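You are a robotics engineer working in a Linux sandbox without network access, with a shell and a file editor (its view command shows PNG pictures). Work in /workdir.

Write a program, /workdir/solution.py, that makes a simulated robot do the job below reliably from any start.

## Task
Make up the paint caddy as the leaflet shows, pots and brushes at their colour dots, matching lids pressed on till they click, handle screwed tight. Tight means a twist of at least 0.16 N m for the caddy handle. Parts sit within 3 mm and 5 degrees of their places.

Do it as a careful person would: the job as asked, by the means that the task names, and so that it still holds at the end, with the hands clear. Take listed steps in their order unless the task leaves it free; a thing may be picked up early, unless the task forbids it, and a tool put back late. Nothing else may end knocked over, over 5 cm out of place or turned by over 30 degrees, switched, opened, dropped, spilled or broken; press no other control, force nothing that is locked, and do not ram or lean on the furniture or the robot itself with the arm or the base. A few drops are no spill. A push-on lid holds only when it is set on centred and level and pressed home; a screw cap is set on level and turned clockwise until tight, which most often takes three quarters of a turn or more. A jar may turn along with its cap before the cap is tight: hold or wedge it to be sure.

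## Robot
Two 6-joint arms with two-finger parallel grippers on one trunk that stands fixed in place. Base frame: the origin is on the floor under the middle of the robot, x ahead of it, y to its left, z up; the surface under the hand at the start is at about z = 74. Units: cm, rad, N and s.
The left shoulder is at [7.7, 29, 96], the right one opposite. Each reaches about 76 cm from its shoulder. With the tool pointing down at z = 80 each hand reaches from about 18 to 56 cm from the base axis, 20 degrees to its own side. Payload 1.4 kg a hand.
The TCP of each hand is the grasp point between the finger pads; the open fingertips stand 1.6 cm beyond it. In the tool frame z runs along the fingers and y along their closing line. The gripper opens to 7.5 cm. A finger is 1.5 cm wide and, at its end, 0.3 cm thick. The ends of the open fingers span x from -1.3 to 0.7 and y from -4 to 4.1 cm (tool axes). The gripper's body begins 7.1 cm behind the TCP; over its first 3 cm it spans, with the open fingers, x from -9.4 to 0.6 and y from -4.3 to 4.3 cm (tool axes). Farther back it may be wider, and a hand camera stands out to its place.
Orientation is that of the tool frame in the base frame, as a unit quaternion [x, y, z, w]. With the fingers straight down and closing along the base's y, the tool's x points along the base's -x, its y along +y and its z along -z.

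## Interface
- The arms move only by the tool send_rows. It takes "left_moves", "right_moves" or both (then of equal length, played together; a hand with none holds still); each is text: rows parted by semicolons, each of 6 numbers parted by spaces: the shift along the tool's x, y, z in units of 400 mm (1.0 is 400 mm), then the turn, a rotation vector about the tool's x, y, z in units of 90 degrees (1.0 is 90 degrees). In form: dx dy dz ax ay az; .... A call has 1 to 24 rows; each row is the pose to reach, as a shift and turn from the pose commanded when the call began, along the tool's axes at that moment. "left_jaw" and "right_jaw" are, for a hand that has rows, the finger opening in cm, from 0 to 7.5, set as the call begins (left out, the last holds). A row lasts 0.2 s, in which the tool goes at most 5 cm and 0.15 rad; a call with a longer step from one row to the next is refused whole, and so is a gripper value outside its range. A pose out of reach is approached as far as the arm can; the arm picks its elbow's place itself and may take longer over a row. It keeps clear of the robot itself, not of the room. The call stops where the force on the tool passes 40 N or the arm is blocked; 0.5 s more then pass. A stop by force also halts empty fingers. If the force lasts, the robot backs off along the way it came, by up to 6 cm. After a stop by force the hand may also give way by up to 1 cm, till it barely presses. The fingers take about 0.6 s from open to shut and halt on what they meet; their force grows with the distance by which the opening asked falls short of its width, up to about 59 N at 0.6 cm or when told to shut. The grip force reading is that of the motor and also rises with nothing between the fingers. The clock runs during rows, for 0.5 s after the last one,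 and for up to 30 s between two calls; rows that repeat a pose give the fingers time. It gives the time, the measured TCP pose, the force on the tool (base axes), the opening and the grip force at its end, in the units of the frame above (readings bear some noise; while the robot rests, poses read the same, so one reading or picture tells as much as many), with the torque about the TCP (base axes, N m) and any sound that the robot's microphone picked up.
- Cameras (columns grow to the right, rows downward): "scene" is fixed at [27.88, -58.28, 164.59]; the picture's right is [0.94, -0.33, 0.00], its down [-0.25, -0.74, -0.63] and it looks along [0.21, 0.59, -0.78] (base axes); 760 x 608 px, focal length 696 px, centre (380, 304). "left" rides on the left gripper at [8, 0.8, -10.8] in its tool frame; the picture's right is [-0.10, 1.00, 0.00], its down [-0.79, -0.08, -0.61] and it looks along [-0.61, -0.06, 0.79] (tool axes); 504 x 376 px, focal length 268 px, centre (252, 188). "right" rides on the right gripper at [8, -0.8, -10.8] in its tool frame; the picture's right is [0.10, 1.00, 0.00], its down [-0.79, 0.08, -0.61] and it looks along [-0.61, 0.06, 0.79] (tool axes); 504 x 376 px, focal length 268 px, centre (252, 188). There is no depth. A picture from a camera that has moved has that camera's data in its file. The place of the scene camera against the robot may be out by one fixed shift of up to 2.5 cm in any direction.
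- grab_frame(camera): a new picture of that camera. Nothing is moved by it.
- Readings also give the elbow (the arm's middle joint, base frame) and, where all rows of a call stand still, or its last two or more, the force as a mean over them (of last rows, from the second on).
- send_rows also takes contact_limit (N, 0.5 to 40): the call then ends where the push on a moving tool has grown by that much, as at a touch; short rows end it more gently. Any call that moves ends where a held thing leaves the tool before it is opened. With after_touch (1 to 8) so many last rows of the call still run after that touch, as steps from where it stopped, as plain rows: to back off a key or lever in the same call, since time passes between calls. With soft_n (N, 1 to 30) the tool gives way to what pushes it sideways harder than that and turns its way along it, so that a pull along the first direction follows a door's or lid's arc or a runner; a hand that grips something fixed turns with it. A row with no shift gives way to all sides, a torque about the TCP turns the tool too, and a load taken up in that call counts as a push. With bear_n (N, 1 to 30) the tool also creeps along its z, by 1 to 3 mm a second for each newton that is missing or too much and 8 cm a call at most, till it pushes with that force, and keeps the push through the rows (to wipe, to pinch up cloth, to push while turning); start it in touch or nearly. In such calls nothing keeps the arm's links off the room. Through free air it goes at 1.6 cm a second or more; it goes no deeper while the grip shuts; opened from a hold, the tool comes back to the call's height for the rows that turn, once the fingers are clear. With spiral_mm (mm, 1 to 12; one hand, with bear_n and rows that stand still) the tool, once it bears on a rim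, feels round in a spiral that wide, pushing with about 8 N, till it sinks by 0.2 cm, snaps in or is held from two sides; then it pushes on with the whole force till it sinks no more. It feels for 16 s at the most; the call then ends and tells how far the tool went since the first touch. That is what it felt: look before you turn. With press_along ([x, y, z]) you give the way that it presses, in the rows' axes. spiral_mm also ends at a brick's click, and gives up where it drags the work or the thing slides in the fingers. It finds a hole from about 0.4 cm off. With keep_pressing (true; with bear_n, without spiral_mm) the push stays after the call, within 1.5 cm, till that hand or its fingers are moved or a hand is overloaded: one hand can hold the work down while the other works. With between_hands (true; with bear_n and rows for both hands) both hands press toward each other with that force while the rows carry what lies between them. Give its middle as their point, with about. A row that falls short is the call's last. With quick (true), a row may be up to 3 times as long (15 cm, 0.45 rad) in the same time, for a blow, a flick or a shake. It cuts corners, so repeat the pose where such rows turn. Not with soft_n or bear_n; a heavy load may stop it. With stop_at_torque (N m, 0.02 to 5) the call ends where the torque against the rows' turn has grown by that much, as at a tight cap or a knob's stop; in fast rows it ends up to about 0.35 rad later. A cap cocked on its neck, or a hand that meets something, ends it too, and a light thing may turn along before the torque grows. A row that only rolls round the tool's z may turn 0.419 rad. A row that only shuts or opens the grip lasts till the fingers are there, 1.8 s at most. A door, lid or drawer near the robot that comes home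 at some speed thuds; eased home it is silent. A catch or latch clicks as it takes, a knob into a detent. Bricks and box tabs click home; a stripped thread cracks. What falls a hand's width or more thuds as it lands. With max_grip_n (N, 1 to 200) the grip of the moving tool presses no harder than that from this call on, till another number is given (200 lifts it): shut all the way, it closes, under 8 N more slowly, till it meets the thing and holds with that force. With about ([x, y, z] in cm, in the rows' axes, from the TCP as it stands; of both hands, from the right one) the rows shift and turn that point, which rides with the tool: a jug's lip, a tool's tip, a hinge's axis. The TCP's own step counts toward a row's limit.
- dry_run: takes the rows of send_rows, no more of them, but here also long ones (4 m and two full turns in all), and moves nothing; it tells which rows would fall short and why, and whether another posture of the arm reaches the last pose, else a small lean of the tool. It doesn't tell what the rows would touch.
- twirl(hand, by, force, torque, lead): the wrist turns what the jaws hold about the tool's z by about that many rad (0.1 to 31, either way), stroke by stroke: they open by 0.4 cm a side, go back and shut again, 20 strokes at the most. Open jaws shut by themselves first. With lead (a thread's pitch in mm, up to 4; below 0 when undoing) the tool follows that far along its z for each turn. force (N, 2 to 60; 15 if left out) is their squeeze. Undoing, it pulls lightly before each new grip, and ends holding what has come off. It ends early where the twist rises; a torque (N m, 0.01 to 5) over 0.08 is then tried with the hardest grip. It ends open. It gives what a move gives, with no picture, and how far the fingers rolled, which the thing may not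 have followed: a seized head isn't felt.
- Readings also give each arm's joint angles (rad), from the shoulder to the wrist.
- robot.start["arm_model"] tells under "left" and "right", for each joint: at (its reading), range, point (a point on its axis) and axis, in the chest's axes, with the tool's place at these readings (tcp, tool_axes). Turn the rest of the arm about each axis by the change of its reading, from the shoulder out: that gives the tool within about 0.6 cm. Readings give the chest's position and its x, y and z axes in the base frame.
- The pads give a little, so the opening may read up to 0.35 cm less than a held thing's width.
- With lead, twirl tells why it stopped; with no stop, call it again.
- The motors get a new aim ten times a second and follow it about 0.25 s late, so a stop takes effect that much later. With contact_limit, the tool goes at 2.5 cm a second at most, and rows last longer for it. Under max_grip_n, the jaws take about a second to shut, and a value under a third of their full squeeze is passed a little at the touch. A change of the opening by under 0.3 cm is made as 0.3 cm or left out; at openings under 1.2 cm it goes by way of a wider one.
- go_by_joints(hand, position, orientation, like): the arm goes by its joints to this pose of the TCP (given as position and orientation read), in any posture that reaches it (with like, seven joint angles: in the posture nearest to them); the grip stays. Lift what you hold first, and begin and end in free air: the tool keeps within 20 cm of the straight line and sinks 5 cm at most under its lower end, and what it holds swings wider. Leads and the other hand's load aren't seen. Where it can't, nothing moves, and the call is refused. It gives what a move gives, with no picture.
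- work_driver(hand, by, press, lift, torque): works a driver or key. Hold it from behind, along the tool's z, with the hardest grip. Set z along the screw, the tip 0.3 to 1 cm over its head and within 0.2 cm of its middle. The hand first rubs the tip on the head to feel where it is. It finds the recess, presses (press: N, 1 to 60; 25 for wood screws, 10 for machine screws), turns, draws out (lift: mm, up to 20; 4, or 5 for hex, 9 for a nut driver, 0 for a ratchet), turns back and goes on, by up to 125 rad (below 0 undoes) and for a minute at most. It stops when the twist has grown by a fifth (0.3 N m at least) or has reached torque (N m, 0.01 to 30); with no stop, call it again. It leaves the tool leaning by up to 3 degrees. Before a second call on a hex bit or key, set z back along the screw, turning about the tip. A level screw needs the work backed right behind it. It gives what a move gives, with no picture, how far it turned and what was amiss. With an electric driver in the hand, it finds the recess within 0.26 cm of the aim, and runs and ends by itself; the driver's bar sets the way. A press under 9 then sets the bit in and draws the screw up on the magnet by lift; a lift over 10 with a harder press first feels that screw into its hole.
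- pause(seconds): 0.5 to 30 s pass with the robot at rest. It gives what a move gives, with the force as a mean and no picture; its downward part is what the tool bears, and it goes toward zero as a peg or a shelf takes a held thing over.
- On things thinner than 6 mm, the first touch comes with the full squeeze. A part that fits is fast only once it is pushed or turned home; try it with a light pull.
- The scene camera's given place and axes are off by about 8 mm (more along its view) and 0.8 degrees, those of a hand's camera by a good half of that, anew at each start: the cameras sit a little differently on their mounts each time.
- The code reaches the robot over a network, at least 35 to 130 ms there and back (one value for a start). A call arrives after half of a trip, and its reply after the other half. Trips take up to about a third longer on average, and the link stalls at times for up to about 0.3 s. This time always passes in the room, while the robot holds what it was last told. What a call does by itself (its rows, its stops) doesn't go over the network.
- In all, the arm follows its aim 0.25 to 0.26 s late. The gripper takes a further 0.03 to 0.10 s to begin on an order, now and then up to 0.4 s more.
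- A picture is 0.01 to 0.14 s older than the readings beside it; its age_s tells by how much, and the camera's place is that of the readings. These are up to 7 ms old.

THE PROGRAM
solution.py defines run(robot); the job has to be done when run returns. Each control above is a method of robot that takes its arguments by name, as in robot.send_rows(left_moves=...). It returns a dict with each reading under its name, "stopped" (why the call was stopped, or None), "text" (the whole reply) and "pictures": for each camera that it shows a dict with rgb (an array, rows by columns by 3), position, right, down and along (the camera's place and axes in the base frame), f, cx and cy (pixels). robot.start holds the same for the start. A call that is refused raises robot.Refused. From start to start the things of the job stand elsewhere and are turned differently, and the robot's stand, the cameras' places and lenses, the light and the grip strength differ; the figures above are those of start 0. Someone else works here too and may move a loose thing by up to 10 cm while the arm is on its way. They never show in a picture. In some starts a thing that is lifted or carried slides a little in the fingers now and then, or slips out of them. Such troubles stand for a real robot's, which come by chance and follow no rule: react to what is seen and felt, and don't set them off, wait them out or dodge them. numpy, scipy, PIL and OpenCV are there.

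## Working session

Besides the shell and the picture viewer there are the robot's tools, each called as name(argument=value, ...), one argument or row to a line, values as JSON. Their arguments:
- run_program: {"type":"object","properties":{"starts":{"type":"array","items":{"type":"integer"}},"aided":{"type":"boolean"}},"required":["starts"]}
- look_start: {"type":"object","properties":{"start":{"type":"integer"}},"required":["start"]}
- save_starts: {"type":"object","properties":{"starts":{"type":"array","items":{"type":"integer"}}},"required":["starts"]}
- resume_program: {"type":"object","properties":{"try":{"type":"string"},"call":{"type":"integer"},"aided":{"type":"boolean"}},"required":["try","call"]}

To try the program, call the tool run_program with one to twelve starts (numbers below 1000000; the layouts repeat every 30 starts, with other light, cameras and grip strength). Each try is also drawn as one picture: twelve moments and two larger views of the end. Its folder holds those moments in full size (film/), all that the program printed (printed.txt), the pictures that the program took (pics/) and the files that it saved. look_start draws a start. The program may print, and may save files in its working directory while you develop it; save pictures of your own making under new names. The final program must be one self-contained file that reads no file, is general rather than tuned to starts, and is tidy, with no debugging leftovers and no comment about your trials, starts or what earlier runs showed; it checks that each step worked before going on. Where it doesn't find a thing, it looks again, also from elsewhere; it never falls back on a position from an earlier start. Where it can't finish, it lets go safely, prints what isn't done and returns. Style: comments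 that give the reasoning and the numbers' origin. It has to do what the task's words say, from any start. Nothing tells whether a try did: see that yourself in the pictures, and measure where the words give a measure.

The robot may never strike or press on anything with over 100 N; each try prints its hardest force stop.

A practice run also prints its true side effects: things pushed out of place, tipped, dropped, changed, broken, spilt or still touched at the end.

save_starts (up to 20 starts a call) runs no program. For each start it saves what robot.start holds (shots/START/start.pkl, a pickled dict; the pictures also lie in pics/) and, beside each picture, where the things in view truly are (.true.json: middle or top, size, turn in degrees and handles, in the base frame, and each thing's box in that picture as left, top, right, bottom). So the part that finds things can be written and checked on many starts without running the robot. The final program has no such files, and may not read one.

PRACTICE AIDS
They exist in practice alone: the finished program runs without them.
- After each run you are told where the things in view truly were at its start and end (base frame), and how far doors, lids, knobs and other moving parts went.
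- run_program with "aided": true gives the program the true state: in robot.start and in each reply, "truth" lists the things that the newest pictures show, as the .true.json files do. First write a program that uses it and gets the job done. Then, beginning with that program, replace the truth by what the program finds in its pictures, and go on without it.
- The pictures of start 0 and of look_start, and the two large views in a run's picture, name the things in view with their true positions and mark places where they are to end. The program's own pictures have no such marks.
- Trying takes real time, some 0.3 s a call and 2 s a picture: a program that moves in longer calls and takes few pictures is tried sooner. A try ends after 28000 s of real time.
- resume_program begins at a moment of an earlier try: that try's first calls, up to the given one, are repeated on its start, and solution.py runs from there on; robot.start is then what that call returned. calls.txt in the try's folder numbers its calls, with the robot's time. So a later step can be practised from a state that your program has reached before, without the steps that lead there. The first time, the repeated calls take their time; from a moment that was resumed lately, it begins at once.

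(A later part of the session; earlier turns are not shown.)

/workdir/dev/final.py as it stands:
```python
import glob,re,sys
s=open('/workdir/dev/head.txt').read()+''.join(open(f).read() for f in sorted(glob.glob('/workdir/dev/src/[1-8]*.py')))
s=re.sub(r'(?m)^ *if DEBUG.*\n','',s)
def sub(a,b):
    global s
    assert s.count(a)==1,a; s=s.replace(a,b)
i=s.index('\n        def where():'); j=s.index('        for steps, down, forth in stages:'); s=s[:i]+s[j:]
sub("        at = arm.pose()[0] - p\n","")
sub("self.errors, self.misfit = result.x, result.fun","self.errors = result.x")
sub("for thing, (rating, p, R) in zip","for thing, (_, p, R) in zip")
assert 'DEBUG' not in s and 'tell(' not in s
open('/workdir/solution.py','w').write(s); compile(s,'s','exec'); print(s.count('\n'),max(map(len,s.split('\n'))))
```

```bash
cd /workdir/dev; cat src/47_find.py
```

```text
# ---------------------------------------------------------------- finding things

# Hue (degrees) and saturation of the paints in opponent colours, once the table has been made grey.
HUES = {'red': (33, 0.6), 'orange': (53, 0.52), 'yellow': (78, 0.5), 'green': (165, 0.35), 'teal': (-147, 0.33),
        'blue': (-109, 0.52), 'purple': (-58, 0.27), 'brown': (41, 0.18)}
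SURE = 0.35  # the least rating at which a thing counts as seen
WORK_BOX = np.array([[-34.0, -64], [22, 56]])  # the table before the leaflet, in the caddy's axes


def ground_colours(view, caddy):
    """Samples of the mat and of the table, scaled to the mat's brightness, and of whatever stands on them."""
    grid = np.stack(np.meshgrid(np.arange(-32, 18, 1.5), np.arange(-56, 46, 1.5), [MAT - DECK]), -1).reshape(-1, 3)
    P = caddy.p + grid @ caddy.R.T
    P = P[view.shows(view.project(P)) & (caddy.inside(P, DECK_BOX) < -1) & ((P - view.p) @ view.R[:, 2] > 2)]
    return sample(view.rgb, view.project(P)) / np.where(caddy.ground(P) == TABLE, 1.5, 1)[:, None]


class Tones:
    """A picture's colours freed from its cast and exposure: the mat, whose colour is `grey`, has brightness 1 and the table 1.5."""

    def __init__(self, view, grey):
        image = cv2.GaussianBlur(view.rgb, (0, 0), 0.8) / grey.astype(np.float32)
        opponent = image @ OPPONENT.T.astype(np.float32)
        light = image.mean(2)
        hue = deg(np.arctan2(opponent[..., 2], opponent[..., 1]))
        self.channels = np.array([light, hue, np.hypot(opponent[..., 1], opponent[..., 2]) / (1.73 * light + 0.02)], np.float16)
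        dy, dx = np.gradient(opponent, axis=(0, 1))
        self.tensor = np.dstack([np.sum(dx * dx, 2), np.sum(dx * dy, 2), np.sum(dy * dy, 2)]).astype(np.float16)
        self.maps = {}

    @staticmethod
    def point(light, hue, saturation):
        return np.stack([0.3 * light, saturation * np.cos(rad(hue)), saturation * np.sin(rad(hue))], -1)

    @classmethod
    def of(cls, colour):
        """A paint as a point in a space where like colours lie close."""
        return cls.point(0.85, *HUES[colour]) if colour in HUES else cls.point({'white': 1.7, 'black': 0.25}[colour], 0, 0)

    def at(self, uv):
        """The picture's colours as such points."""
        return self.point(*(sample(channel.astype(np.float32), uv, cv2.INTER_NEAREST) for channel in self.channels))

    def like(self, colour):
        """0 to 1 for each pixel: how well it has that colour."""
        if colour not in self.maps:
            def ramp(x, zero, one):
                return np.clip((x - zero) / (one - zero), 0, 1)
            light, hue, saturation = self.channels.astype(np.float32)
            if colour in HUES:
                like = ramp(np.abs((hue - HUES[colour][0] + 180) % 360 - 180), 16, 9) * ramp(saturation / HUES[colour][1], 0.35, 0.65)
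                if colour == 'orange':  # the caddy has nearly that hue, at a saturation of 0.25
                    like *= ramp(saturation, 0.3, 0.4)
                if colour == 'brown':
                    like *= ramp(saturation, 0.48, 0.38) * ramp(light, 0.95, 0.75)
            else:
                low, high = {'black': ((0, 0.05), (0.62, 0.5)), 'grey': ((0.2, 0.3), (1.4, 1.15)),
                             'white': ((1.1, 1.4), (9, 8)), 'shaded white': ((0.4, 0.8), (9, 8))}[colour]
                like = ramp(saturation, 0.2, 0.12) * ramp(light, *low) * ramp(light, *high)
            self.maps = dict(list(self.maps.items())[-1:] + [(colour, like)])  # only two are kept, to spare memory
        return self.maps[colour]

    def striking(self, colour):
        """What sets a thing of that colour off from its ground: the light of a white top, the dark of the beaker's mouth."""
        light = self.channels[0].astype(np.float32)
        if colour == 'white':
            return self.like(colour) * np.clip(light - 1, 0, 0.9) * 2
        return self.like(colour) * np.clip(4.5 - 5 * light, 0, 1) if colour == 'grey' else self.like(colour)

    def rate(self, view, colour, uv, normals, sorts):
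        """For outlines (any leading axes): the sum of each point's evidence, 0 to 1, and how many points are in view."""
        def pick(image, offset):
            at = np.rint(uv + offset * normals).astype(int)
            return image[np.clip(at[..., 1], 0, image.shape[0] - 1), np.clip(at[..., 0], 0, image.shape[1] - 1)]
        xx, xy, yy = np.moveaxis(pick(self.tensor, 0).astype(np.float32), -1, 0)
        across = xx * normals[:, 0] ** 2 + 2 * xy * normals[:, 0] * normals[:, 1] + yy * normals[:, 1] ** 2
        edge = np.sqrt(np.maximum(3 * across - 2 * (xx + yy), 0))  # nothing for an edge over 35 degrees askew
        like = self.like('shaded white' if colour == 'white' else colour)
        value = np.where(sorts == FADED, 0.55, edge / (edge + 0.012) * pick(like, -2.5))
        if colour not in ('white', 'grey'):  # these two are also the colours of the ground
            value = value * (1 - 0.7 * (sorts != RIM) * pick(like, 2.5))
        shown = view.shows(uv)
        return np.sum(value * shown, -1), shown.sum(-1)


class Finder:
    """Finds things by colour and outline in pictures whose cameras' places are known."""

    def __init__(self, caddy, views):
        self.caddy = caddy
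        self.grey = {arm: np.median(np.vstack([ground_colours(view, caddy) for view in views if view.arm is arm]), 0)
                     for arm in {view.arm for view in views}}

    def tones(self, view):
        if not hasattr(view, 'tones'):
            # A camera keeps its colour cast, but the brightness changes by up to a fifth with the line of sight.
            ground = ground_colours(view, self.caddy) / self.grey[view.arm]
            light = ground.mean(1)[(np.ptp(ground, axis=1) < 0.1 * ground.mean(1)) & (ground.mean(1) > 0.4)]
            view.tones = Tones(view, self.grey[view.arm] * (np.clip(np.median(light), 0.8, 1.25) if len(light) > 8 else 1))
        return view.tones

    def spots(self, view, thing, near, radius):
        """Up to four points, at about the thing's height, where the picture has a blob of its colour and size."""
        cell, height = 0.35, {'brush': MAT + 7.5, 'beaker': MAT + 6}.get(thing.kind, MAT + thing.shape.half * 0.5)
        axis = np.arange(-radius - 8, radius + 8, cell)
        P = np.stack(np.meshgrid(near[0] + axis, near[1] + axis, [height]), -1)[:, :, 0]
        uv = view.project(P)
        shown = view.shows(uv) & ((P - view.p) @ view.R[:, 2] > 3)
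        flat = sample(self.tones(view).striking(thing.colour), uv) * shown

        def mean(cm):
            return cv2.GaussianBlur(flat, (0, 0), cm / cell) / (cv2.GaussianBlur(shown.astype(np.float32), (0, 0), cm / cell) + 0.05)
        size = 1.8 if thing.kind in ('brush', 'handle') else 1.1
        blob = (mean(size) - mean(2.2 * size)) * shown
        peak = (blob == ndimage.maximum_filter(blob, 9)) & (blob > 0.035) & (norm(P[..., :2] - near[:2], axis=-1) < radius + 4)
        peak &= (self.caddy.inside(P, WORK_BOX) > 0) & (norm(P - view.p, axis=-1) < 55)
        return P[peak][np.argsort(-blob[peak])[:4]]

    def stances(self, thing, view, spot):
        """The ways in which the thing may rest about that spot: middle and axes."""
        shape, ray = thing.shape, spot - view.p

        def rest(R, height, anchor=0.0):
            # `anchor` is the place along its axis of what the spot shows.
            point = spot
            for _ in range(2):
                point = view.p + ray * (self.caddy.ground(point) + height + anchor * R[2, 2] - view.p[2]) / ray[2]
            return point - anchor * R[:, 2], R
        anchor = {'beaker': 3.0, 'brush': -0.9}.get(thing.kind, 0)
        found = [rest(np.eye(3), shape.half, anchor)]
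        p = found[0][0]
        if thing.kind in ('pot', 'lid', 'beaker') and -shape.radius - 2 < self.caddy.inside(p, MAT_BOX) < 1.5:
            # Half on the mat, it leans away from it by 13 to 28 degrees.
            away = min((self.caddy.mat[1] @ v for v in ring(1, 4)), key=lambda v: self.caddy.inside(p + v, MAT_BOX))
            found.append((view.p + ray * (MAT + shape.half - 0.3 - view.p[2]) / ray[2], upright(unit(UP + 0.36 * away))))
        if self.caddy.inside(p, DECK_BOX) > -2:
            found.append(rest(np.eye(3), SEAT[thing.kind] - DECK, anchor))
        if thing.kind != 'lid':
            found += [rest(R, height, PAINTED.mean() * (thing.kind == 'brush')) for height, R in thing.lying({'handle': 24, 'brush': 36}.get(thing.kind, 12))]
        return found

    def tumbled(self, views, thing, view, spot):
        """Stances in all directions, at the point on the line of sight to that spot where all pictures best show its colour."""
        P = view.p + (spot - view.p) * ((np.arange(TABLE + 0.5, DECK + 7, 0.4) - view.p[2]) / (spot - view.p)[2])[:, None]
        evidence = np.zeros(len(P))
        for other in views:
            uv = other.project(P[:, None] + 0.7 * sphere(14))
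            evidence += np.mean(sample(self.tones(other).like(thing.colour), uv) * other.shows(uv), 1)
        p = P[ndimage.gaussian_filter1d(evidence, 2).argmax()]
        # Upside down it has nearly the same outline, so that is left to `righted`.
        return [(p - PAINTED.mean() * (thing.kind == 'brush') * axis, upright(axis))
                for axis in sphere(300 if thing.shape.half > 5 else 100) if axis[2] > -0.5]

    def hollow(self, view, thing, p, R):
        """Evidence from the end in view, -1 to 1, that the thing is that way up. Across a closed end the brightness keeps to an
        even slope within 1.5 %; across a pot's mouth it departs by 3 to 11 %, a lid's foot by 7 %, the beaker's mouth by 2 to 5 %."""
        limit, open_end = {'pot': (0.022, 1), 'lid': (0.033, -1), 'beaker': (0.014, 1)}[thing.kind]
        cos, disc = unit(view.p - p) @ R[:, 2], np.vstack([ring(share, 32) for share in np.arange(0.08, 0.9, 0.1)])
        uv = view.project(p + (disc * thing.shape.rim[0] + np.sign(cos) * thing.shape.half * UP) @ R.T)
        shown = view.shows(uv)
        if abs(cos) < 0.3 or shown.mean() < 0.75:
            return 0
        light, slope = sample(self.tones(view).channels[0].astype(np.float32), uv[shown]), disc[shown] + UP
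        # Grain and gloss are no fainter on dark paint, so half the mat's brightness is added to the measure.
        uneven = np.percentile(np.abs(light - slope @ np.linalg.lstsq(slope, light, rcond=None)[0]), 75) / (np.median(light) + 0.5)
        return np.clip(1.5 * np.log(uneven / limit + 1e-6), -1, 1) * cos * open_end

    def necked(self, view, pot, p, R):
        """Such evidence from a pot's sides, which draw in by 0.15 cm at its neck and not at its foot."""
        cos, across, signs = unit(view.p - p) @ R[:, 2], unit(np.cross(R[:, 2], view.p - p)), []
        heights, shows = np.arange(-1.9, 1.95, 0.1), np.vstack(self.shape(pot, p, R).parts)[:, 1]
        for side in (-across, across):
            P = p + heights[:, None] * R[:, 2] + 1.74 * side
            uv = view.project(P)
            per_cm = (view.project(P + 0.01 * side) - uv) / 0.01
            miss, step = find_edges(view, uv, unit(per_cm), np.ceil(0.35 * norm(per_cm[0])), None)
            miss, seen = miss / norm(per_cm, axis=1), view.shows(uv) & (step > 4) & (heights > shows.min()) & (heights < shows.max())
            body = seen & (np.abs(heights) < 1.3)
            for end in (-1, 1):
                tip = seen & (end * heights > 1.65)
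                if -0.25 < end * cos < 0.6 and body.sum() > 4 and tip.sum() > 1:  # else the body's own outline hides the step
                    signs.append(end * np.clip((np.median(miss[body]) - np.median(miss[tip])) / 0.075 - 1, -1, 1))
        return np.sum(signs) / 3

    def righted(self, views, thing, p, R):
        """The axes R, or those the other way up if the pictures speak for that; near ones count most."""
        evidence = 0
        for view in views if thing.shape.rim else ():
            fit = align([view], self.shape(thing, p, R).outline, p, R, spread(0.3, 1), (5, 3, 2, 2))
            if fit.matched > 0.5 * fit.visible:
                cues = [self.hollow, self.necked] if thing.kind == 'pot' else [self.hollow]
                evidence += sum(cue(view, thing, fit.p, fit.R) for cue in cues) * 30 / norm(view.p - p)
        if DEBUG and thing.shape.rim and evidence < -0.1: print('  righted', thing.name, '%.2f' % evidence, len(views))
        return R * [1, -1, -1] if evidence < -0.2 else R

    def stands_out(self, view, p, R, heights, aside, step):
        """Evidence, -1 to 1, that the colour on a thing's axis at these heights differs by `step` from that `aside` cm to both sides."""
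        P = p + heights[:, None] * R[:, 2]
        uv = view.project(P + np.array([0, -aside, aside])[:, None, None] * unit(np.cross(R[:, 2], view.p - p)))
        tones = self.tones(view).at(uv)
        return np.where(view.shows(uv).all(0), np.clip(norm(tones[1:] - tones[0], axis=-1).min(0) / step - 1, -1, 1), np.nan)

    def headed(self, views, p, R):
        """A brush's pose, or the one end for end if it is at the other end of its painted shaft that a head stands out from the ground."""
        def head(end):
            heights = PAINTED.mean() + end * np.linspace(7, 10.4, 12)
            return np.nanmean(np.concatenate([[0]] + [self.stands_out(view, p, R, heights, 1.7, 0.06) for view in views]))
        return (p + 2 * PAINTED.mean() * R[:, 2], R * [1, -1, -1]) if head(-1) > head(1) + 0.3 else (p, R)

    def footed(self, views, p, R):
        """A brush's middle, shifted along it so that it ends where its shaft does. That edge is too faint for `align`."""
        shifts = np.arange(5, -5, -0.1)
        evidence = np.nansum([self.stands_out(view, p, R, PAINTED[0] + shifts, 0.8, 0.1) for view in views], 0)
        return p + shifts[np.argmax(np.cumsum(evidence) - 2 * np.abs(shifts))] * R[:, 2]

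    def slid(self, views, brush, p, R):
        """How far along its length a brush lies from that pose. Its outline hardly tells that; the ends of its paint do."""
        shifts, heights = np.arange(-8, 8, 0.1), np.arange(-17, 12, 0.1)
        evidence = np.zeros(len(heights))
        for view in views:
            P = p + heights[:, None] * R[:, 2]
            uv = view.project(P + np.array([0, -0.2, 0.2])[:, None, None] * unit(np.cross(R[:, 2], view.p - p)))
            light, _, saturation = (sample(channel.astype(np.float32), uv[0]) for channel in self.tones(view).channels)
            # Only grey counts against it, since between the fingers the paint is too dark to tell. Seen end on, nothing counts.
            sign = sample(view.tones.like(brush.colour), uv).max(0) - (saturation < 0.12) * (light > 0.4)
            evidence += sign * (view.shows(uv[0]) & (np.abs(unit(P - view.p) @ R[:, 2]) < 0.85) & ((P - view.p) @ view.R[:, 2] > 3))
        painted = (heights > PAINTED[0] + shifts[:, None]) & (heights < PAINTED[1] + shifts[:, None])
        shift = shifts[np.argmax(painted @ evidence - 3 * np.abs(shifts))]
        return shift * (abs(shift) > 1.2)

    def oriented(self, views, thing, p, R, others):
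        """The pose, checked for what outlines leave open in a thing that lies or has fallen."""
        if thing.fallen or R[2, 2] < 0.7:
            views = self.seeing(views, p, others)
            R = self.righted(views, thing, p, R)
        if thing.kind == 'brush' and R[2, 2] < 0.7:
            return self.headed(views, p + self.slid(views, thing, p, R) * R[:, 2], R)
        return p, R

    def shape(self, thing, p, R):
        """What shows of the thing at that pose: a brush can only stand in a hole."""
        sunk = SUNK if R[2, 2] > 0.95 else SUNK_HEADFIRST if R[2, 2] < -0.95 else {}
        in_well = self.caddy.inside(p, DECK_BOX) > 0 and p[2] - thing.shape.half < DECK - 1
        return sunk.get(thing.kind, thing.shape) if in_well or thing.kind == 'brush' else thing.shape

    def guesses(self, view, thing, spot, stances):
        """The three stances whose outlines, shifted about the spot, suit the picture best."""
        scale = view.f / ((spot - view.p) @ view.R[:, 2])
        steps = np.linspace(-1, 1, 17) * np.clip(0.45 * thing.shape.half, 1.8, 2.4) * scale
        shifts = np.stack(np.meshgrid(steps, steps), -1).reshape(-1, 1, 2)
        found = []
        for p, R in stances:
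            P, normals, sorts = self.shape(thing, p, R).edges(view, p, R)
            some = slice(None, None, len(P) // 30 + 1)
            value, count = self.tones(view).rate(view, thing.colour, view.project(P[some]) + shifts, normals[some], sorts[some])
            value = value / (count + 0.15 * len(P[some]) + 1)
            ray = view.R @ np.r_[(view.project(p) + shifts[value.argmax(), 0] - view.centre) / view.f, 1]
            found.append((value.max() + 0.05 * (R[2, 2] > 0.8), view.p + ray * (p[2] - view.p[2]) / ray[2], R))
        return [f for f in sorted(found, key=lambda f: -f[0])[:3] if f[0] > 0.3]

    def rating(self, views, thing, p, R):
        """The evidence for the thing at that pose, 0 to 1; few points in view count as little evidence."""
        total, count, white = 0, 12, []
        for view in views:
            P, normals, sorts = self.shape(thing, p, R).edges(view, p, R)
            value, shown = self.tones(view).rate(view, thing.colour, view.project(P), normals, sorts)
            total, count = total + value, count + shown
            crown = view.project(p + ring(0.7, 6) + UP * (thing.shape.half if abs(R[2, 2]) > 0.7 else thing.shape.radius))
            white += list(sample(view.tones.like('white'), crown[view.shows(crown)]))
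        # A white thing's walls are as grey as the mat; only what faces up is surely bright.
        return total / count * (np.mean(white or 0) if thing.colour == 'white' else 1)

    def seeing(self, views, p, things, most=5):
        """The nearest views that show the point p, with the given things hidden where they stand before it."""
        views = [v for v in views if (p - v.p) @ v.R[:, 2] > 4 and v.shows(v.project(p + ring(1.5, 6) @ v.R.T)).sum() >= 2]
        views = sorted(views, key=lambda v: norm(p - v.p))[:most]
        deck = Box(self.caddy.p, self.caddy.R, (*DECK_BOX[0], MAT - DECK), (*DECK_BOX[1], 0)).hulls()
        for view in views:
            self.tones(view)
        return [v.covered([hull for t in things if norm((t.p - v.p)[:2]) < norm((p - v.p)[:2]) for hull in t.hulls()]
                          + (deck if self.behind_deck(v.p, p) else [])) for v in views]

    def behind_deck(self, eye, p):
        return self.caddy.inside(p, DECK_BOX) < 0 < self.caddy.inside(eye + (p - eye) * np.linspace(0, 1, 30)[:, None], DECK_BOX).max()

    def unsteady(self, thing, p, R):
        """1 if the thing could not stay like that, sunk into the ground or at the mat's edge; else 0."""
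        P = thing.balls(p, R)[:, :3]
        if np.min(P[:, 2] - np.minimum(self.caddy.ground(P), MAT)) < -1.1:
            return 1
        if thing.kind in ('brush', 'handle') or R[2, 2] < 0.7 or self.caddy.inside(p, DECK_BOX) > -2:
            return 0
        out = -self.caddy.inside(p, MAT_BOX)
        return int(0.5 < out < thing.shape.radius - 0.6 if R[2, 2] > 0.99 else not -0.3 < out < thing.shape.radius + 0.6)

    def refine(self, views, thing, p, R, others, loose=1.0, expected=False):
        """Fits the thing from that pose on: its score, middle and axes. What stands level on the ground stays so."""
        seeing = self.seeing(views, p, others)
        level = abs(R[2, 2]) > 0.999
        tilt, sink = (0.5, 0.15) if level else (10, 0.7 * loose) if thing.fallen else (5, 0.25)
        fit = align(seeing, self.shape(thing, p, R).outline, p, R, spread((loose, loose, sink), (tilt, tilt, 12)), (7, 5, 3, 2))
        # The share of edges found within a pixel tells stances apart more sharply than the rating does.
        share = fit.matched / (fit.visible + 3)
        score = self.rating(seeing, thing, fit.p, fit.R) * (0.65 + 0.5 * share)
        if expected:  # gloss may hide its colour, but bare ground never offers more than about half of its edges
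            score = max(score, 1.5 * (share - 0.45))
        return score + 0.04 * level - 0.12 * self.unsteady(thing, fit.p, fit.R), fit.p, fit.R

    def follow(self, view, thing, others):
        """The best fit near where the thing is expected, which the arm's model may miss by a centimetre in the picture."""
        best = (-np.inf,)
        for shift in np.vstack([0 * UP, ring(0.6, 4) @ view.R.T, ring(1.2, 6) @ view.R.T]):
            best = max(best, self.refine([view], thing, thing.p + shift, thing.R, others, 0.5, True), key=lambda fit: fit[0])
            if best[0] > 0.7:
                break
        return best

    def candidates(self, views, thing, near, radius, others):
        """The best pose that the thing may have at each of up to four spots within `radius` of `near`."""
        for view in views:
            self.tones(view)
        guesses, free = [], [view.covered([hull for t in others for hull in t.hulls()]) for view in views]
        for view in free:
            for spot in self.spots(view, thing, near, radius):
                guesses += self.guesses(view, thing, spot, self.stances(thing, view, spot))
                if thing.fallen and len(views) > 1:
                    guesses += self.guesses(view, thing, spot, self.tumbled(free, thing, view, spot))
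        groups = []
        for _, p, R in sorted(guesses, key=lambda guess: -guess[0]):
            group = next((group for group in groups if norm(p - group[0][0]) < 3.5), None)
            if group is None:
                groups.append([(p, R)])
            elif len(group) < (9 if thing.fallen else 5) and not any(norm(p - q) < 0.6 and R[:, 2] @ axes[:, 2] > 0.97 for q, axes in group):
                group.append((p, R))
        found = []
        for group in groups[:4]:
            best = max((self.refine(views, thing, p, R, others) for p, R in group), key=lambda fit: fit[0])
            _, p, R = best
            rivals = [(p, upright(R[:, 2] * [-1, -1, -1 if thing.fallen else 1]))] if R[2, 2] < 0.7 else []  # which end is its top?
            if thing.kind in ('pot', 'lid') and R[2, 2] < 0.99:
                rivals += [(np.r_[q[:2], self.caddy.ground(q) + thing.shape.half], np.eye(3)) for q in (p, p + R[:, 2] * thing.shape.half)]
            score, p, R = max([best] + [self.refine(views, thing, *rival, others) for rival in rivals], key=lambda fit: fit[0])
            found.append((score, *self.oriented(views, thing, p, R, others)))
        return [fit for fit in found if fit[0] > SURE and norm((fit[1] - near)[:2]) < radius and self.caddy.inside(fit[1], WORK_BOX) > 0
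                and all(t.distance(fit[1]) > 0.15 for t in others)]

    def assign(self, views, wanted, near, radius, known, sure=SURE):
        """Gives the wanted things their poses and returns those that were not found."""
        known = list(known)
        # Paints first: they are the surest, and then hide what lies behind them.
        for colour in ('red', 'yellow', 'green', 'blue', 'orange', 'purple', 'teal', 'black', 'white', 'grey', 'brown'):
            group = [thing for thing in wanted if thing.colour == colour]
            options = [self.candidates(views, thing, near, radius, known) + [(sure, None, None)] for thing in group]
            # A pot and its lid look alike from above, so they are given their spots together.
            choices = [choice for choice in itertools.product(*options)
                       if all(a[1] is None or b[1] is None or norm((a[1] - b[1])[:2]) > 3 for a, b in itertools.combinations(choice, 2))]
            for thing, (rating, p, R) in zip(group, max(choices, key=lambda choice: sum(fit[0] for fit in choice))):
                if p is not None:
                    thing.p, thing.R, thing.views = p, R, self.seeing(views, p, known)
                    thing.lost, thing.missed = False, 0
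                    if DEBUG or setattr(thing, 'rating', rating): print('  found', thing.name, '%.2f' % rating, self.caddy.local(p), R[:, 2])
                    known.append(thing)
        return [thing for thing in wanted if thing not in known]


PAINTS = ('red', 'yellow', 'white', 'black', 'green', 'blue')
BRUSHES = ('orange', 'purple', 'teal')
KIT = ([('pot', c) for c in PAINTS] + [('lid', c) for c in PAINTS] + [('brush', c) for c in BRUSHES]
       + [('beaker', 'grey'), ('handle', 'brown')])
```

```bash
cd /workdir/dev; grep -n "\.rating\b" src/* | cut -c1-140; python final.py; cd /workdir; python -m pyflakes solution.py 2>&1 | head; grep -n -i "start \|trial\|run \|runs\|earlier\|debug\|todo" solution.py | cut -c1-170
```

```text
src/47_find.py:306:        score = self.rating(seeing, thing, fit.p, fit.R) * (0.65 + 0.5 * share)
src/80_skills.py:228:            return fit, self.finder.rating(views, thing, fit.p, fit.R)
src/85_job.py:43:        rating = self.finder.rating(views, thing, fit.p, fit.R)
2321 158
python3.13: No module named pyflakes
315:        start = robot.start
509:        """Takes the readings along `path` through free air: each joint's command runs ahead by its friction."""
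605:# The caddy's top as measured in pictures (cm), from the middle of the six pot wells; the long side runs along y.
1303:    start = arm.q
1331:            short = shortfall([(start + 0 * a, a, 6), (a, b, 14), (b, goal + 0 * b, 6)])
1733:        # One picture from near by, with the earlier ones from other sides, tells best how it stands.
```

run_program(
  starts=[300,301,302,303,304,305,306,307,308,309],
  aided=false,
)

```text
start 300: the program ran to its end; ended at 1481 s after 873 calls; force stops 0; side effects: none; picture: runs/035_start300/film.png
truly, at the start (base frame, cm): white paint pot middle [50.2, 37.4, 77.0], turned -49.0 degrees; yellow paint pot middle [33.0, 27.7, 76.1], turned -119.0 degrees; red paint pot middle [46.6, 51.7, 77.0], turned 37.0 degrees; blue paint pot middle [55.9, 28.6, 77.0], turned -81.0 degrees; green paint pot middle [27.5, 39.2, 76.1], turned -1.0 degrees; black paint pot middle [53.5, 48.0, 77.0], turned 158.0 degrees; orange paintbrush middle [61.2, -16.0, 83.3], turned -90.0 degrees; purple paintbrush middle [61.2, -12.0, 83.3], turned -90.0 degrees; teal paintbrush middle [61.2, -20.0, 83.3], turned -90.0 degrees; rinse beaker middle [68.0, -13.8, 78.2], turned 75.0 degrees; white pot lid middle [42.9, -23.3, 75.2], turned -19.0 degrees; yellow pot lid middle [54.2, -12.0, 75.4], turned -90.0 degrees; red pot lid middle [49.8, -34.0, 75.4], turned -170.0 degrees; blue pot lid middle [54.2, -28.0, 75.4], turned -90.0 degrees; green pot lid middle [33.1, -15.9, 74.5], turned -22.0 degrees; black pot lid middle [54.2, -20.0, 75.4], turned -90.0 degrees
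truly, at the end (base frame, cm): white paint pot middle [59.0, 19.7, 78.4], turned -72.0 degrees; yellow paint pot middle [59.0, 13.3, 78.4], turned -105.0 degrees; red paint pot middle [58.9, 7.0, 78.4], turned -16.0 degrees; blue paint pot middle [50.6, 19.8, 78.4], turned -89.0 degrees; green paint pot middle [50.6, 13.4, 78.4], turned -77.0 degrees; black paint pot middle [50.6, 7.1, 78.4], turned 103.0 degrees; orange paintbrush middle [60.0, 2.4, 84.0], turned -54.0 degrees; purple paintbrush middle [60.0, -0.4, 84.0], turned -20.0 degrees; teal paintbrush middle [60.0, -3.2, 84.0], turned -15.0 degrees; rinse beaker middle [51.2, -0.6, 79.6], turned 135.0 degrees; white pot lid middle [59.0, 19.7, 80.5], turned 18.0 degrees; yellow pot lid middle [59.0, 13.3, 80.5], turned -65.0 degrees; red pot lid middle [58.9, 7.0, 80.5], turned -126.0 degrees; blue pot lid middle [50.6, 19.8, 80.5], turned -43.0 degrees; green pot lid middle [50.6, 13.4, 80.5], turned 21.0 degrees; black pot lid middle [50.6, 7.1, 80.5], turned -61.0 degrees
The caddy is made up.

start 301: the program ran to its end; ended at 1294 s after 739 calls; force stops 0; side effects: none; picture: runs/035_start301/film.png
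truly, at the start (base frame, cm): white paint pot middle [53.1, 41.7, 77.0], turned 168.0 degrees; yellow paint pot middle [46.3, 28.1, 77.0], turned 164.0 degrees; red paint pot middle [45.6, 47.7, 77.0], turned -40.0 degrees; blue paint pot middle [55.1, 31.6, 77.0], turned 44.0 degrees; green paint pot middle [31.3, 25.7, 76.1], turned 99.0 degrees; black paint pot middle [53.0, 52.0, 77.0], turned 146.0 degrees; orange paintbrush middle [61.2, -16.0, 83.3], turned -90.0 degrees; purple paintbrush middle [61.2, -12.0, 83.3], turned -90.0 degrees; teal paintbrush middle [61.2, -20.0, 83.3], turned -90.0 degrees; rinse beaker middle [71.2, -28.3, 78.2], turned 152.0 degrees; white pot lid middle [31.9, -11.4, 74.5], turned -32.0 degrees; yellow pot lid middle [54.2, -12.0, 75.4], turned -90.0 degrees; red pot lid middle [44.4, -34.5, 75.2], turned 100.0 degrees; blue pot lid middle [48.3, -26.9, 75.4], turned 100.0 degrees; green pot lid middle [37.7, 1.4, 74.5], turned -97.0 degrees; black pot lid middle [55.3, -21.4, 75.4], turned 164.0 degrees
truly, at the end (base frame, cm): white paint pot middle [59.0, 19.8, 78.4], turned 147.0 degrees; yellow paint pot middle [59.0, 13.4, 78.4], turned 142.0 degrees; red paint pot middle [59.0, 7.1, 78.4], turned -90.0 degrees; blue paint pot middle [50.6, 19.8, 78.4], turned 34.0 degrees; green paint pot middle [50.6, 13.3, 78.4], turned 104.0 degrees; black paint pot middle [50.6, 7.1, 78.4], turned 88.0 degrees; orange paintbrush middle [60.0, 2.4, 84.0], turned -51.0 degrees; purple paintbrush middle [60.0, -0.4, 84.0], turned -33.0 degrees; teal paintbrush middle [60.0, -3.2, 84.0], turned -33.0 degrees; rinse beaker middle [51.2, -0.6, 79.6], turned -179.0 degrees; white pot lid middle [59.0, 19.8, 80.5], turned 14.0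 degrees; yellow pot lid middle [59.0, 13.4, 80.5], turned -66.0 degrees; red pot lid middle [59.0, 7.1, 80.5], turned -119.0 degrees; blue pot lid middle [50.6, 19.8, 80.5], turned 157.0 degrees; green pot lid middle [50.6, 13.3, 80.5], turned -81.0 degrees; black pot lid middle [50.6, 7.1, 80.5], turned -162.0 degrees
The caddy is made up.

start 302: the program ran to its end; ended at 1428 s after 794 calls; force stops 0; side effects: none; picture: runs/035_start302/film.png
truly, at the start (base frame, cm): white paint pot middle [52.6, 32.8, 77.0], turned -62.0 degrees; yellow paint pot middle [39.7, 26.3, 75.8], turned 86.0 degrees; red paint pot middle [37.3, 43.0, 76.1], turned -47.0 degrees; blue paint pot middle [52.8, 22.4, 77.0], turned 42.0 degrees; green paint pot middle [31.0, 30.5, 76.1], turned 64.0 degrees; black paint pot middle [54.5, 44.1, 77.0], turned 163.0 degrees; orange paintbrush middle [61.2, -21.0, 83.3], turned -90.0 degrees; purple paintbrush middle [61.2, -17.0, 83.3], turned -90.0 degrees; teal paintbrush middle [61.2, -25.0, 83.3], turned -90.0 degrees; rinse beaker middle [68.7, -35.7, 78.2], turned 119.0 degrees; white pot lid middle [28.6, -16.1, 74.5], turned 142.0 degrees; yellow pot lid middle [53.7, -19.2, 75.4], turned 153.0 degrees; red pot lid middle [40.8, -31.0, 74.5], turned 74.0 degrees; blue pot lid middle [54.3, -35.9, 75.4], turned 93.0 degrees; green pot lid middle [39.4, -18.4, 74.5], turned 41.0 degrees; black pot lid middle [48.3, -26.9, 75.4], turned -144.0 degrees
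truly, at the end (base frame, cm): white paint pot middle [58.8, 14.8, 78.4], turned -92.0 degrees; yellow paint pot middle [58.9, 8.5, 78.4], turned -179.0 degrees; red paint pot middle [58.9, 2.1, 78.4], turned -104.0 degrees; blue paint pot middle [50.6, 14.9, 78.4], turned 31.0 degrees; green paint pot middle [50.6, 8.4, 78.4], turned 79.0 degrees; black paint pot middle [50.6, 2.1, 78.4], turned 122.0 degrees; orange paintbrush middle [60.0, -2.5, 84.0], turned -50.0 degrees; purple paintbrush middle [60.0, -5.4, 84.0], turned -22.0 degrees; teal paintbrush middle [60.0, -8.2, 84.0], turned -12.0 degrees; rinse beaker middle [51.2, -5.6, 79.6], turned 155.0 degrees; white pot lid middle [58.8, 14.8, 80.5], turned -171.0 degrees; yellow pot lid middle [58.9, 8.5, 80.5], turned 156.0 degrees; red pot lid middle [58.9, 2.1, 80.5], turned 103.0 degrees; blue pot lid middle [50.6, 14.9, 80.5], turned 151.0 degrees; green pot lid middle [50.6, 8.4, 80.5], turned 72.0 degrees; black pot lid middle [50.6, 2.1, 80.5], turned -105.0 degrees
The caddy is made up.

start 303: the program ran to its end; ended at 1660 s after 908 calls; force stops 0; side effects: none; picture: runs/035_start303/film.png
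truly, at the start (base frame, cm): white paint pot middle [50.7, 36.5, 77.0], turned -5.0 degrees; yellow paint pot middle [39.5, 26.5, 75.8], turned -86.0 degrees; red paint pot middle [36.0, 46.9, 76.1], turned 99.0 degrees; blue paint pot middle [51.2, 30.6, 77.0], turned 21.0 degrees; green paint pot middle [42.0, 36.9, 76.5], turned -125.0 degrees; black paint pot middle [54.0, 44.7, 77.0], turned 111.0 degrees; orange paintbrush middle [61.2, -16.0, 83.3], turned -90.0 degrees; purple paintbrush middle [61.2, -12.0, 83.3], turned -90.0 degrees; teal paintbrush middle [61.2, -20.0, 83.3], turned -90.0 degrees; rinse beaker middle [66.9, -13.8, 78.2], turned -12.0 degrees; white pot lid middle [35.7, -8.0, 74.5], turned 128.0 degrees; yellow pot lid middle [54.2, -12.0, 75.4], turned -90.0 degrees; red pot lid middle [27.9, -24.9, 74.5], turned -93.0 degrees; blue pot lid middle [53.4, -32.7, 75.4], turned -49.0 degrees; green pot lid middle [43.0, -14.1, 75.2], turned 33.0 degrees; black pot lid middle [50.7, -19.1, 75.4], turned 119.0 degrees
truly, at the end (base frame, cm): white paint pot middle [58.9, 19.7, 78.4], turned -16.0 degrees; yellow paint pot middle [58.8, 13.4, 78.4], turned 12.0 degrees; red paint pot middle [59.0, 7.0, 78.4], turned 36.0 degrees; blue paint pot middle [50.5, 19.8, 78.4], turned -5.0 degrees; green paint pot middle [50.6, 13.4, 78.4], turned -164.0 degrees; black paint pot middle [50.6, 7.1, 78.4], turned 56.0 degrees; orange paintbrush middle [60.0, 2.4, 84.0], turned -60.0 degrees; purple paintbrush middle [60.0, -0.4, 84.0], turned -30.0 degrees; teal paintbrush middle [60.0, -3.2, 84.0], turned -33.0 degrees; rinse beaker middle [51.1, -0.7, 79.6], turned 38.0 degrees; white pot lid middle [58.9, 19.7, 80.5], turned -174.0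 degrees; yellow pot lid middle [58.8, 13.4, 80.5], turned -62.0 degrees; red pot lid middle [59.0, 7.0, 80.5], turned -39.0 degrees; blue pot lid middle [50.5, 19.8, 80.5], turned 7.0 degrees; green pot lid middle [50.6, 13.4, 80.5], turned 19.0 degrees; black pot lid middle [50.6, 7.1, 80.5], turned 145.0 degrees
the green lid does not go over the neck of its pot
The caddy is made up.

start 304: the program ran to its end; ended at 1426 s after 803 calls; force stops 0; side effects: none; picture: runs/035_start304/film.png
truly, at the start (base frame, cm): white paint pot middle [53.4, 26.1, 77.0], turned 105.0 degrees; yellow paint pot middle [44.7, 21.9, 77.0], turned -151.0 degrees; red paint pot middle [48.3, 40.4, 77.0], turned 38.0 degrees; blue paint pot middle [54.7, 20.0, 77.0], turned -90.0 degrees; green paint pot middle [35.4, 25.0, 76.1], turned -23.0 degrees; black paint pot middle [54.9, 47.7, 75.8], turned 176.0 degrees; orange paintbrush middle [61.2, -26.0, 83.3], turned -90.0 degrees; purple paintbrush middle [61.2, -22.0, 83.3], turned -90.0 degrees; teal paintbrush middle [61.2, -30.0, 83.3], turned -90.0 degrees; rinse beaker middle [66.3, -36.4, 78.2], turned -135.0 degrees; white pot lid middle [46.3, -26.8, 75.4], turned -164.0 degrees; yellow pot lid middle [53.9, -23.7, 75.4], turned -82.0 degrees; red pot lid middle [34.6, -41.7, 74.5], turned 72.0 degrees; blue pot lid middle [54.2, -38.0, 75.4], turned -90.0 degrees; green pot lid middle [35.0, -4.4, 74.5], turned -74.0 degrees; black pot lid middle [52.9, -30.7, 75.4], turned 8.0 degrees
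truly, at the end (base frame, cm): white paint pot middle [59.0, 9.9, 78.4], turned 78.0 degrees; yellow paint pot middle [58.9, 3.5, 78.4], turned -167.0 degrees; red paint pot middle [59.0, -2.9, 78.4], turned -11.0 degrees; blue paint pot middle [50.6, 9.9, 78.4], turned -108.0 degrees; green paint pot middle [50.6, 3.3, 78.4], turned -39.0 degrees; black paint pot middle [50.6, -2.9, 78.4], turned 99.0 degrees; orange paintbrush middle [60.0, -7.5, 84.0], turned -51.0 degrees; purple paintbrush middle [59.9, -10.4, 84.0], turned -20.0 degrees; teal paintbrush middle [59.9, -13.2, 84.0], turned -13.0 degrees; rinse beaker middle [51.1, -10.6, 79.6], turned -141.0 degrees; white pot lid middle [59.0, 9.9, 80.5], turned -159.0 degrees; yellow pot lid middle [58.9, 3.5, 80.5], turned -63.0 degrees; red pot lid middle [59.0, -2.9, 80.5], turned 143.0 degrees; blue pot lid middle [50.6, 9.9, 80.5], turned -36.0 degrees; green pot lid middle [50.6, 3.3, 80.5], turned -57.0 degrees; black pot lid middle [50.6, -2.9, 80.5], turned 34.0 degrees
the caddy is not seen where it was
The caddy is made up.

start 305: the program ran to its end; ended at 1478 s after 833 calls; force stops 0; side effects: none; picture: runs/035_start305/film.png
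truly, at the start (base frame, cm): white paint pot middle [54.5, 30.5, 77.0], turned -17.0 degrees; yellow paint pot middle [46.7, 25.0, 77.0], turned -90.0 degrees; red paint pot middle [46.0, 52.3, 75.8], turned -2.0 degrees; blue paint pot middle [52.5, 23.5, 77.0], turned 139.0 degrees; green paint pot middle [45.5, 38.4, 77.0], turned -134.0 degrees; black paint pot middle [55.0, 43.7, 77.0], turned 92.0 degrees; orange paintbrush middle [61.2, -21.0, 83.3], turned -90.0 degrees; purple paintbrush middle [61.2, -17.0, 83.3], turned -90.0 degrees; teal paintbrush middle [61.2, -25.0, 83.3], turned -90.0 degrees; rinse beaker middle [66.3, -26.9, 78.2], turned -10.0 degrees; white pot lid middle [46.6, -21.5, 75.4], turned -75.0 degrees; yellow pot lid middle [48.9, -15.1, 75.4], turned 154.0 degrees; red pot lid middle [35.0, -24.5, 74.5], turned -87.0 degrees; blue pot lid middle [50.6, -33.2, 75.4], turned -17.0 degrees; green pot lid middle [37.0, -5.5, 74.5], turned -105.0 degrees; black pot lid middle [54.2, -25.0, 75.4], turned -90.0 degrees
truly, at the end (base frame, cm): white paint pot middle [58.8, 14.8, 78.4], turned -40.0 degrees; yellow paint pot middle [58.8, 8.4, 78.4], turned -103.0 degrees; red paint pot middle [58.8, 2.0, 78.4], turned 28.0 degrees; blue paint pot middle [50.6, 14.9, 78.4], turned 122.0 degrees; green paint pot middle [50.6, 8.3, 78.4], turned -168.0 degrees; black paint pot middle [50.5, 2.0, 78.4], turned 44.0 degrees; orange paintbrush middle [60.0, -2.6, 84.0], turned -70.0 degrees; purple paintbrush middle [60.0, -5.4, 84.0], turned -34.0 degrees; teal paintbrush middle [60.0, -8.2, 84.0], turned -57.0 degrees; rinse beaker middle [51.3, -5.6, 79.6], turned -21.0 degrees; white pot lid middle [58.8, 14.8, 80.5], turned -49.0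 degrees; yellow pot lid middle [58.8, 8.4, 80.5], turned 175.0 degrees; red pot lid middle [58.8, 2.0, 80.5], turned -47.0 degrees; blue pot lid middle [50.6, 14.9, 80.5], turned 38.0 degrees; green pot lid middle [50.6, 8.3, 80.5], turned -83.0 degrees; black pot lid middle [50.5, 2.0, 80.5], turned -60.0 degrees
The caddy is made up.

start 306: the program ran to its end; ended at 1420 s after 800 calls; force stops 0; side effects: none; picture: runs/035_start306/film.png
truly, at the start (base frame, cm): white paint pot middle [54.7, 38.0, 77.0], turned -90.0 degrees; yellow paint pot middle [45.4, 30.9, 77.0], turned 8.0 degrees; red paint pot middle [36.2, 43.1, 76.1], turned 65.0 degrees; blue paint pot middle [55.2, 27.8, 77.0], turned -63.0 degrees; green paint pot middle [49.0, 38.3, 77.0], turned -178.0 degrees; black paint pot middle [52.0, 51.6, 77.0], turned 138.0 degrees; orange paintbrush middle [61.2, -16.0, 83.3], turned -90.0 degrees; purple paintbrush middle [61.2, -12.0, 83.3], turned -90.0 degrees; teal paintbrush middle [61.2, -20.0, 83.3], turned -90.0 degrees; rinse beaker middle [68.3, -28.6, 78.2], turned 147.0 degrees; white pot lid middle [32.3, -10.2, 74.5], turned 121.0 degrees; yellow pot lid middle [55.2, -9.1, 75.4], turned 21.0 degrees; blue pot lid middle [53.4, -26.2, 75.4], turned -137.0 degrees; green pot lid middle [46.7, -12.0, 75.4], turned -90.0 degrees; black pot lid middle [55.5, -18.8, 75.4], turned 19.0 degrees; caddy handle middle [69.3, 36.0, 76.2], turned -119.0 degrees
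truly, at the end (base frame, cm): white paint pot middle [59.0, 19.7, 78.4], turned -102.0 degrees; yellow paint pot middle [58.8, 13.3, 78.4], turned -12.0 degrees; red paint pot middle [59.0, 7.0, 78.4], turned 10.0 degrees; blue paint pot middle [50.6, 19.7, 78.4], turned -70.0 degrees; green paint pot middle [50.6, 13.4, 78.4], turned 147.0 degrees; black paint pot middle [50.6, 7.1, 78.4], turned 80.0 degrees; orange paintbrush middle [60.1, 2.4, 84.0], turned -47.0 degrees; purple paintbrush middle [60.0, -0.4, 84.0], turned -35.0 degrees; teal paintbrush middle [60.0, -3.2, 84.0], turned -14.0 degrees; rinse beaker middle [51.3, -0.7, 79.6], turned 177.0 degrees; white pot lid middle [59.0, 19.7, 80.5], turned 170.0 degrees; yellow pot lid middle [58.8, 13.3, 80.5], turned 15.0 degrees; red pot lid middle [59.0, 7.0, 80.5], turned 113.0 degrees; blue pot lid middle [50.6, 19.7, 80.5], turned -88.0 degrees; green pot lid middle [50.6, 13.4, 80.5], turned -62.0 degrees; black pot lid middle [50.6, 7.1, 80.5], turned 54.0 degrees
The caddy is made up.

start 307: the program ran to its end; ended at 1354 s after 798 calls; force stops 0; side effects: none; picture: runs/035_start307/film.png
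truly, at the start (base frame, cm): white paint pot middle [52.9, 45.3, 77.0], turned -124.0 degrees; yellow paint pot middle [41.9, 31.8, 76.5], turned -73.0 degrees; red paint pot middle [32.6, 46.1, 76.1], turned -52.0 degrees; blue paint pot middle [54.7, 35.0, 77.0], turned -90.0 degrees; green paint pot middle [32.8, 38.8, 76.1], turned -95.0 degrees; black paint pot middle [52.4, 56.8, 77.0], turned 86.0 degrees; orange paintbrush middle [61.2, -11.0, 83.3], turned -90.0 degrees; purple paintbrush middle [61.2, -7.0, 83.3], turned -90.0 degrees; teal paintbrush middle [61.2, -15.0, 83.3], turned -90.0 degrees; rinse beaker middle [68.7, -21.0, 78.2], turned -30.0 degrees; white pot lid middle [33.7, -14.8, 74.5], turned -113.0 degrees; yellow pot lid middle [54.8, -5.6, 75.4], turned -125.0 degrees; red pot lid middle [45.2, -26.9, 75.4], turned 110.0 degrees; blue pot lid middle [53.3, -25.3, 75.4], turned -93.0 degrees; green pot lid middle [39.2, 8.5, 74.5], turned 99.0 degrees; black pot lid middle [52.8, -18.4, 75.4], turned 65.0 degrees
truly, at the end (base frame, cm): white paint pot middle [59.0, 24.8, 78.4], turned -146.0 degrees; yellow paint pot middle [59.0, 18.3, 78.4], turned -84.0 degrees; red paint pot middle [58.9, 12.0, 78.4], turned -96.0 degrees; blue paint pot middle [50.6, 24.7, 78.4], turned -102.0 degrees; green paint pot middle [50.6, 18.3, 78.4], turned -126.0 degrees; black paint pot middle [50.6, 12.1, 78.4], turned 34.0 degrees; orange paintbrush middle [60.0, 7.4, 84.0], turned -56.0 degrees; purple paintbrush middle [60.0, 4.6, 84.0], turned -42.0 degrees; teal paintbrush middle [60.0, 1.8, 84.0], turned -28.0 degrees; rinse beaker middle [51.1, 4.4, 79.6], turned -12.0 degrees; white pot lid middle [59.0, 24.8, 80.5], turned -60.0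 degrees; yellow pot lid middle [59.0, 18.3, 80.5], turned -118.0 degrees; red pot lid middle [58.9, 12.0, 80.5], turned 150.0 degrees; blue pot lid middle [50.6, 24.7, 80.5], turned -21.0 degrees; green pot lid middle [50.6, 18.3, 80.5], turned 122.0 degrees; black pot lid middle [50.6, 12.1, 80.5], turned 94.0 degrees
The caddy is made up.

start 308: the program ran to its end; ended at 1372 s after 796 calls; force stops 0; side effects: none; picture: runs/035_start308/film.png
truly, at the start (base frame, cm): white paint pot middle [52.2, 38.7, 77.0], turned 24.0 degrees; yellow paint pot middle [38.3, 28.6, 76.1], turned 147.0 degrees; red paint pot middle [33.6, 49.2, 76.1], turned 145.0 degrees; blue paint pot middle [51.7, 30.3, 77.0], turned -122.0 degrees; green paint pot middle [39.1, 41.4, 75.8], turned 84.0 degrees; black paint pot middle [48.7, 48.7, 77.0], turned 79.0 degrees; orange paintbrush middle [61.2, -16.0, 83.3], turned -90.0 degrees; purple paintbrush middle [61.2, -12.0, 83.3], turned -90.0 degrees; teal paintbrush middle [61.2, -20.0, 83.3], turned -90.0 degrees; rinse beaker middle [69.3, -26.3, 78.2], turned -84.0 degrees; white pot lid middle [32.0, -9.4, 74.5], turned -41.0 degrees; yellow pot lid middle [54.2, -12.0, 75.4], turned -90.0 degrees; red pot lid middle [35.6, -25.2, 74.5], turned 98.0 degrees; blue pot lid middle [54.2, -28.0, 75.4], turned -90.0 degrees; green pot lid middle [46.7, -12.0, 75.4], turned -90.0 degrees; black pot lid middle [54.2, -20.0, 75.4], turned -90.0 degrees
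truly, at the end (base frame, cm): white paint pot middle [59.0, 19.8, 78.4], turned 4.0 degrees; yellow paint pot middle [58.9, 13.3, 78.4], turned 129.0 degrees; red paint pot middle [58.9, 7.0, 78.4], turned 80.0 degrees; blue paint pot middle [50.5, 19.8, 78.4], turned -130.0 degrees; green paint pot middle [50.5, 13.4, 78.4], turned 70.0 degrees; black paint pot middle [50.5, 7.1, 78.4], turned 22.0 degrees; orange paintbrush middle [59.9, 2.4, 84.0], turned -52.0 degrees; purple paintbrush middle [59.9, -0.4, 84.0], turned -22.0 degrees; teal paintbrush middle [59.9, -3.2, 84.0], turned -16.0 degrees; rinse beaker middle [51.1, -0.6, 79.6], turned -71.0 degrees; white pot lid middle [59.0, 19.8, 80.5], turned 9.0 degrees; yellow pot lid middle [58.9, 13.3, 80.5], turned -59.0 degrees; red pot lid middle [58.9, 7.0, 80.5], turned 134.0 degrees; blue pot lid middle [50.5, 19.8, 80.5], turned -66.0 degrees; green pot lid middle [50.5, 13.4, 80.5], turned -62.0 degrees; black pot lid middle [50.5, 7.1, 80.5], turned -52.0 degrees
The caddy is made up.

start 309: the program ran to its end; ended at 1409 s after 767 calls; force stops 0; side effects: none; picture: runs/035_start309/film.png
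truly, at the start (base frame, cm): white paint pot middle [54.7, 38.0, 77.0], turned -90.0 degrees; yellow paint pot middle [46.6, 27.5, 77.0], turned 159.0 degrees; red paint pot middle [49.2, 51.6, 77.0], turned -21.0 degrees; blue paint pot middle [54.7, 30.0, 77.0], turned -90.0 degrees; green paint pot middle [31.0, 41.2, 76.1], turned 83.0 degrees; black paint pot middle [54.7, 46.0, 77.0], turned -90.0 degrees; orange paintbrush middle [61.2, -16.0, 83.3], turned -90.0 degrees; purple paintbrush middle [61.2, -12.0, 83.3], turned -90.0 degrees; teal paintbrush middle [61.2, -20.0, 83.3], turned -90.0 degrees; rinse beaker middle [69.9, -19.2, 78.2], turned -52.0 degrees; white pot lid middle [43.1, -22.9, 75.3], turned -61.0 degrees; yellow pot lid middle [51.9, -10.9, 75.4], turned 163.0 degrees; red pot lid middle [28.7, -27.8, 74.5], turned 30.0 degrees; blue pot lid middle [54.2, -28.0, 75.4], turned -90.0 degrees; green pot lid middle [27.7, 4.2, 74.5], turned -48.0 degrees; black pot lid middle [49.7, -17.8, 75.4], turned 15.0 degrees
truly, at the end (base frame, cm): white paint pot middle [59.0, 19.8, 78.4], turned -105.0 degrees; yellow paint pot middle [59.0, 13.3, 78.4], turned 143.0 degrees; red paint pot middle [58.9, 7.0, 78.4], turned -65.0 degrees; blue paint pot middle [50.7, 19.8, 78.4], turned -102.0 degrees; green paint pot middle [50.6, 13.3, 78.4], turned 24.0 degrees; black paint pot middle [50.6, 7.0, 78.4], turned -137.0 degrees; orange paintbrush middle [60.0, 2.3, 84.0], turned -76.0 degrees; purple paintbrush middle [60.0, -0.5, 84.0], turned -45.0 degrees; teal paintbrush middle [60.0, -3.3, 84.0], turned -26.0 degrees; rinse beaker middle [51.1, -0.7, 79.6], turned -59.0 degrees; white pot lid middle [59.0, 19.8, 80.5], turned -33.0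 degrees; yellow pot lid middle [59.0, 13.3, 80.5], turned -159.0 degrees; red pot lid middle [58.9, 7.0, 80.5], turned 81.0 degrees; blue pot lid middle [50.7, 19.8, 80.5], turned -52.0 degrees; green pot lid middle [50.6, 13.3, 80.5], turned -17.0 degrees; black pot lid middle [50.6, 7.0, 80.5], turned 35.0 degrees
The caddy is made up.
```

```bash
cd /workdir; ls runs/035_start300 runs/035_start300/film; head -5 runs/035_start300/calls.txt | cut -c1-250; for d in runs/035_*; do echo $d $(grep -c -i "thud" $d/calls.txt) $(grep -c -i "snap\|click" $d/calls.txt) $(grep -c -i "stopped\|crack" $d/calls.txt) $(cat $d/printed.txt | tr '\n' ';'); done
```

```text
runs/035_start300:
calls.txt
film
film.png
pics
printed.txt
solution.py

runs/035_start300/film:
00_0s.png
01_35s.png
02_85s.png
03_160s.png
04_224s.png
05_349s.png
06_481s.png
07_764s.png
08_893s.png
09_1043s.png
10_1286s.png
11_1481s.png
1 0.1 s grab_frame
2 4.3 s send_rows
3 9.2 s send_rows
4 10.2 s pause
5 10.2 s grab_frame
runs/035_start300 0 0 0 The caddy is made up.;
runs/035_start301 0 0 0 The caddy is made up.;
runs/035_start302 0 0 0 The caddy is made up.;
runs/035_start303 0 0 0 the green lid does not go over the neck of its pot;The caddy is made up.;
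runs/035_start304 0 0 0 the caddy is not seen where it was;The caddy is made up.;
runs/035_start305 0 0 0 The caddy is made up.;
runs/035_start306 0 0 0 The caddy is made up.;
runs/035_start307 0 0 0 The caddy is made up.;
runs/035_start308 0 0 0 The caddy is made up.;
runs/035_start309 0 0 0 The caddy is made up.;
```

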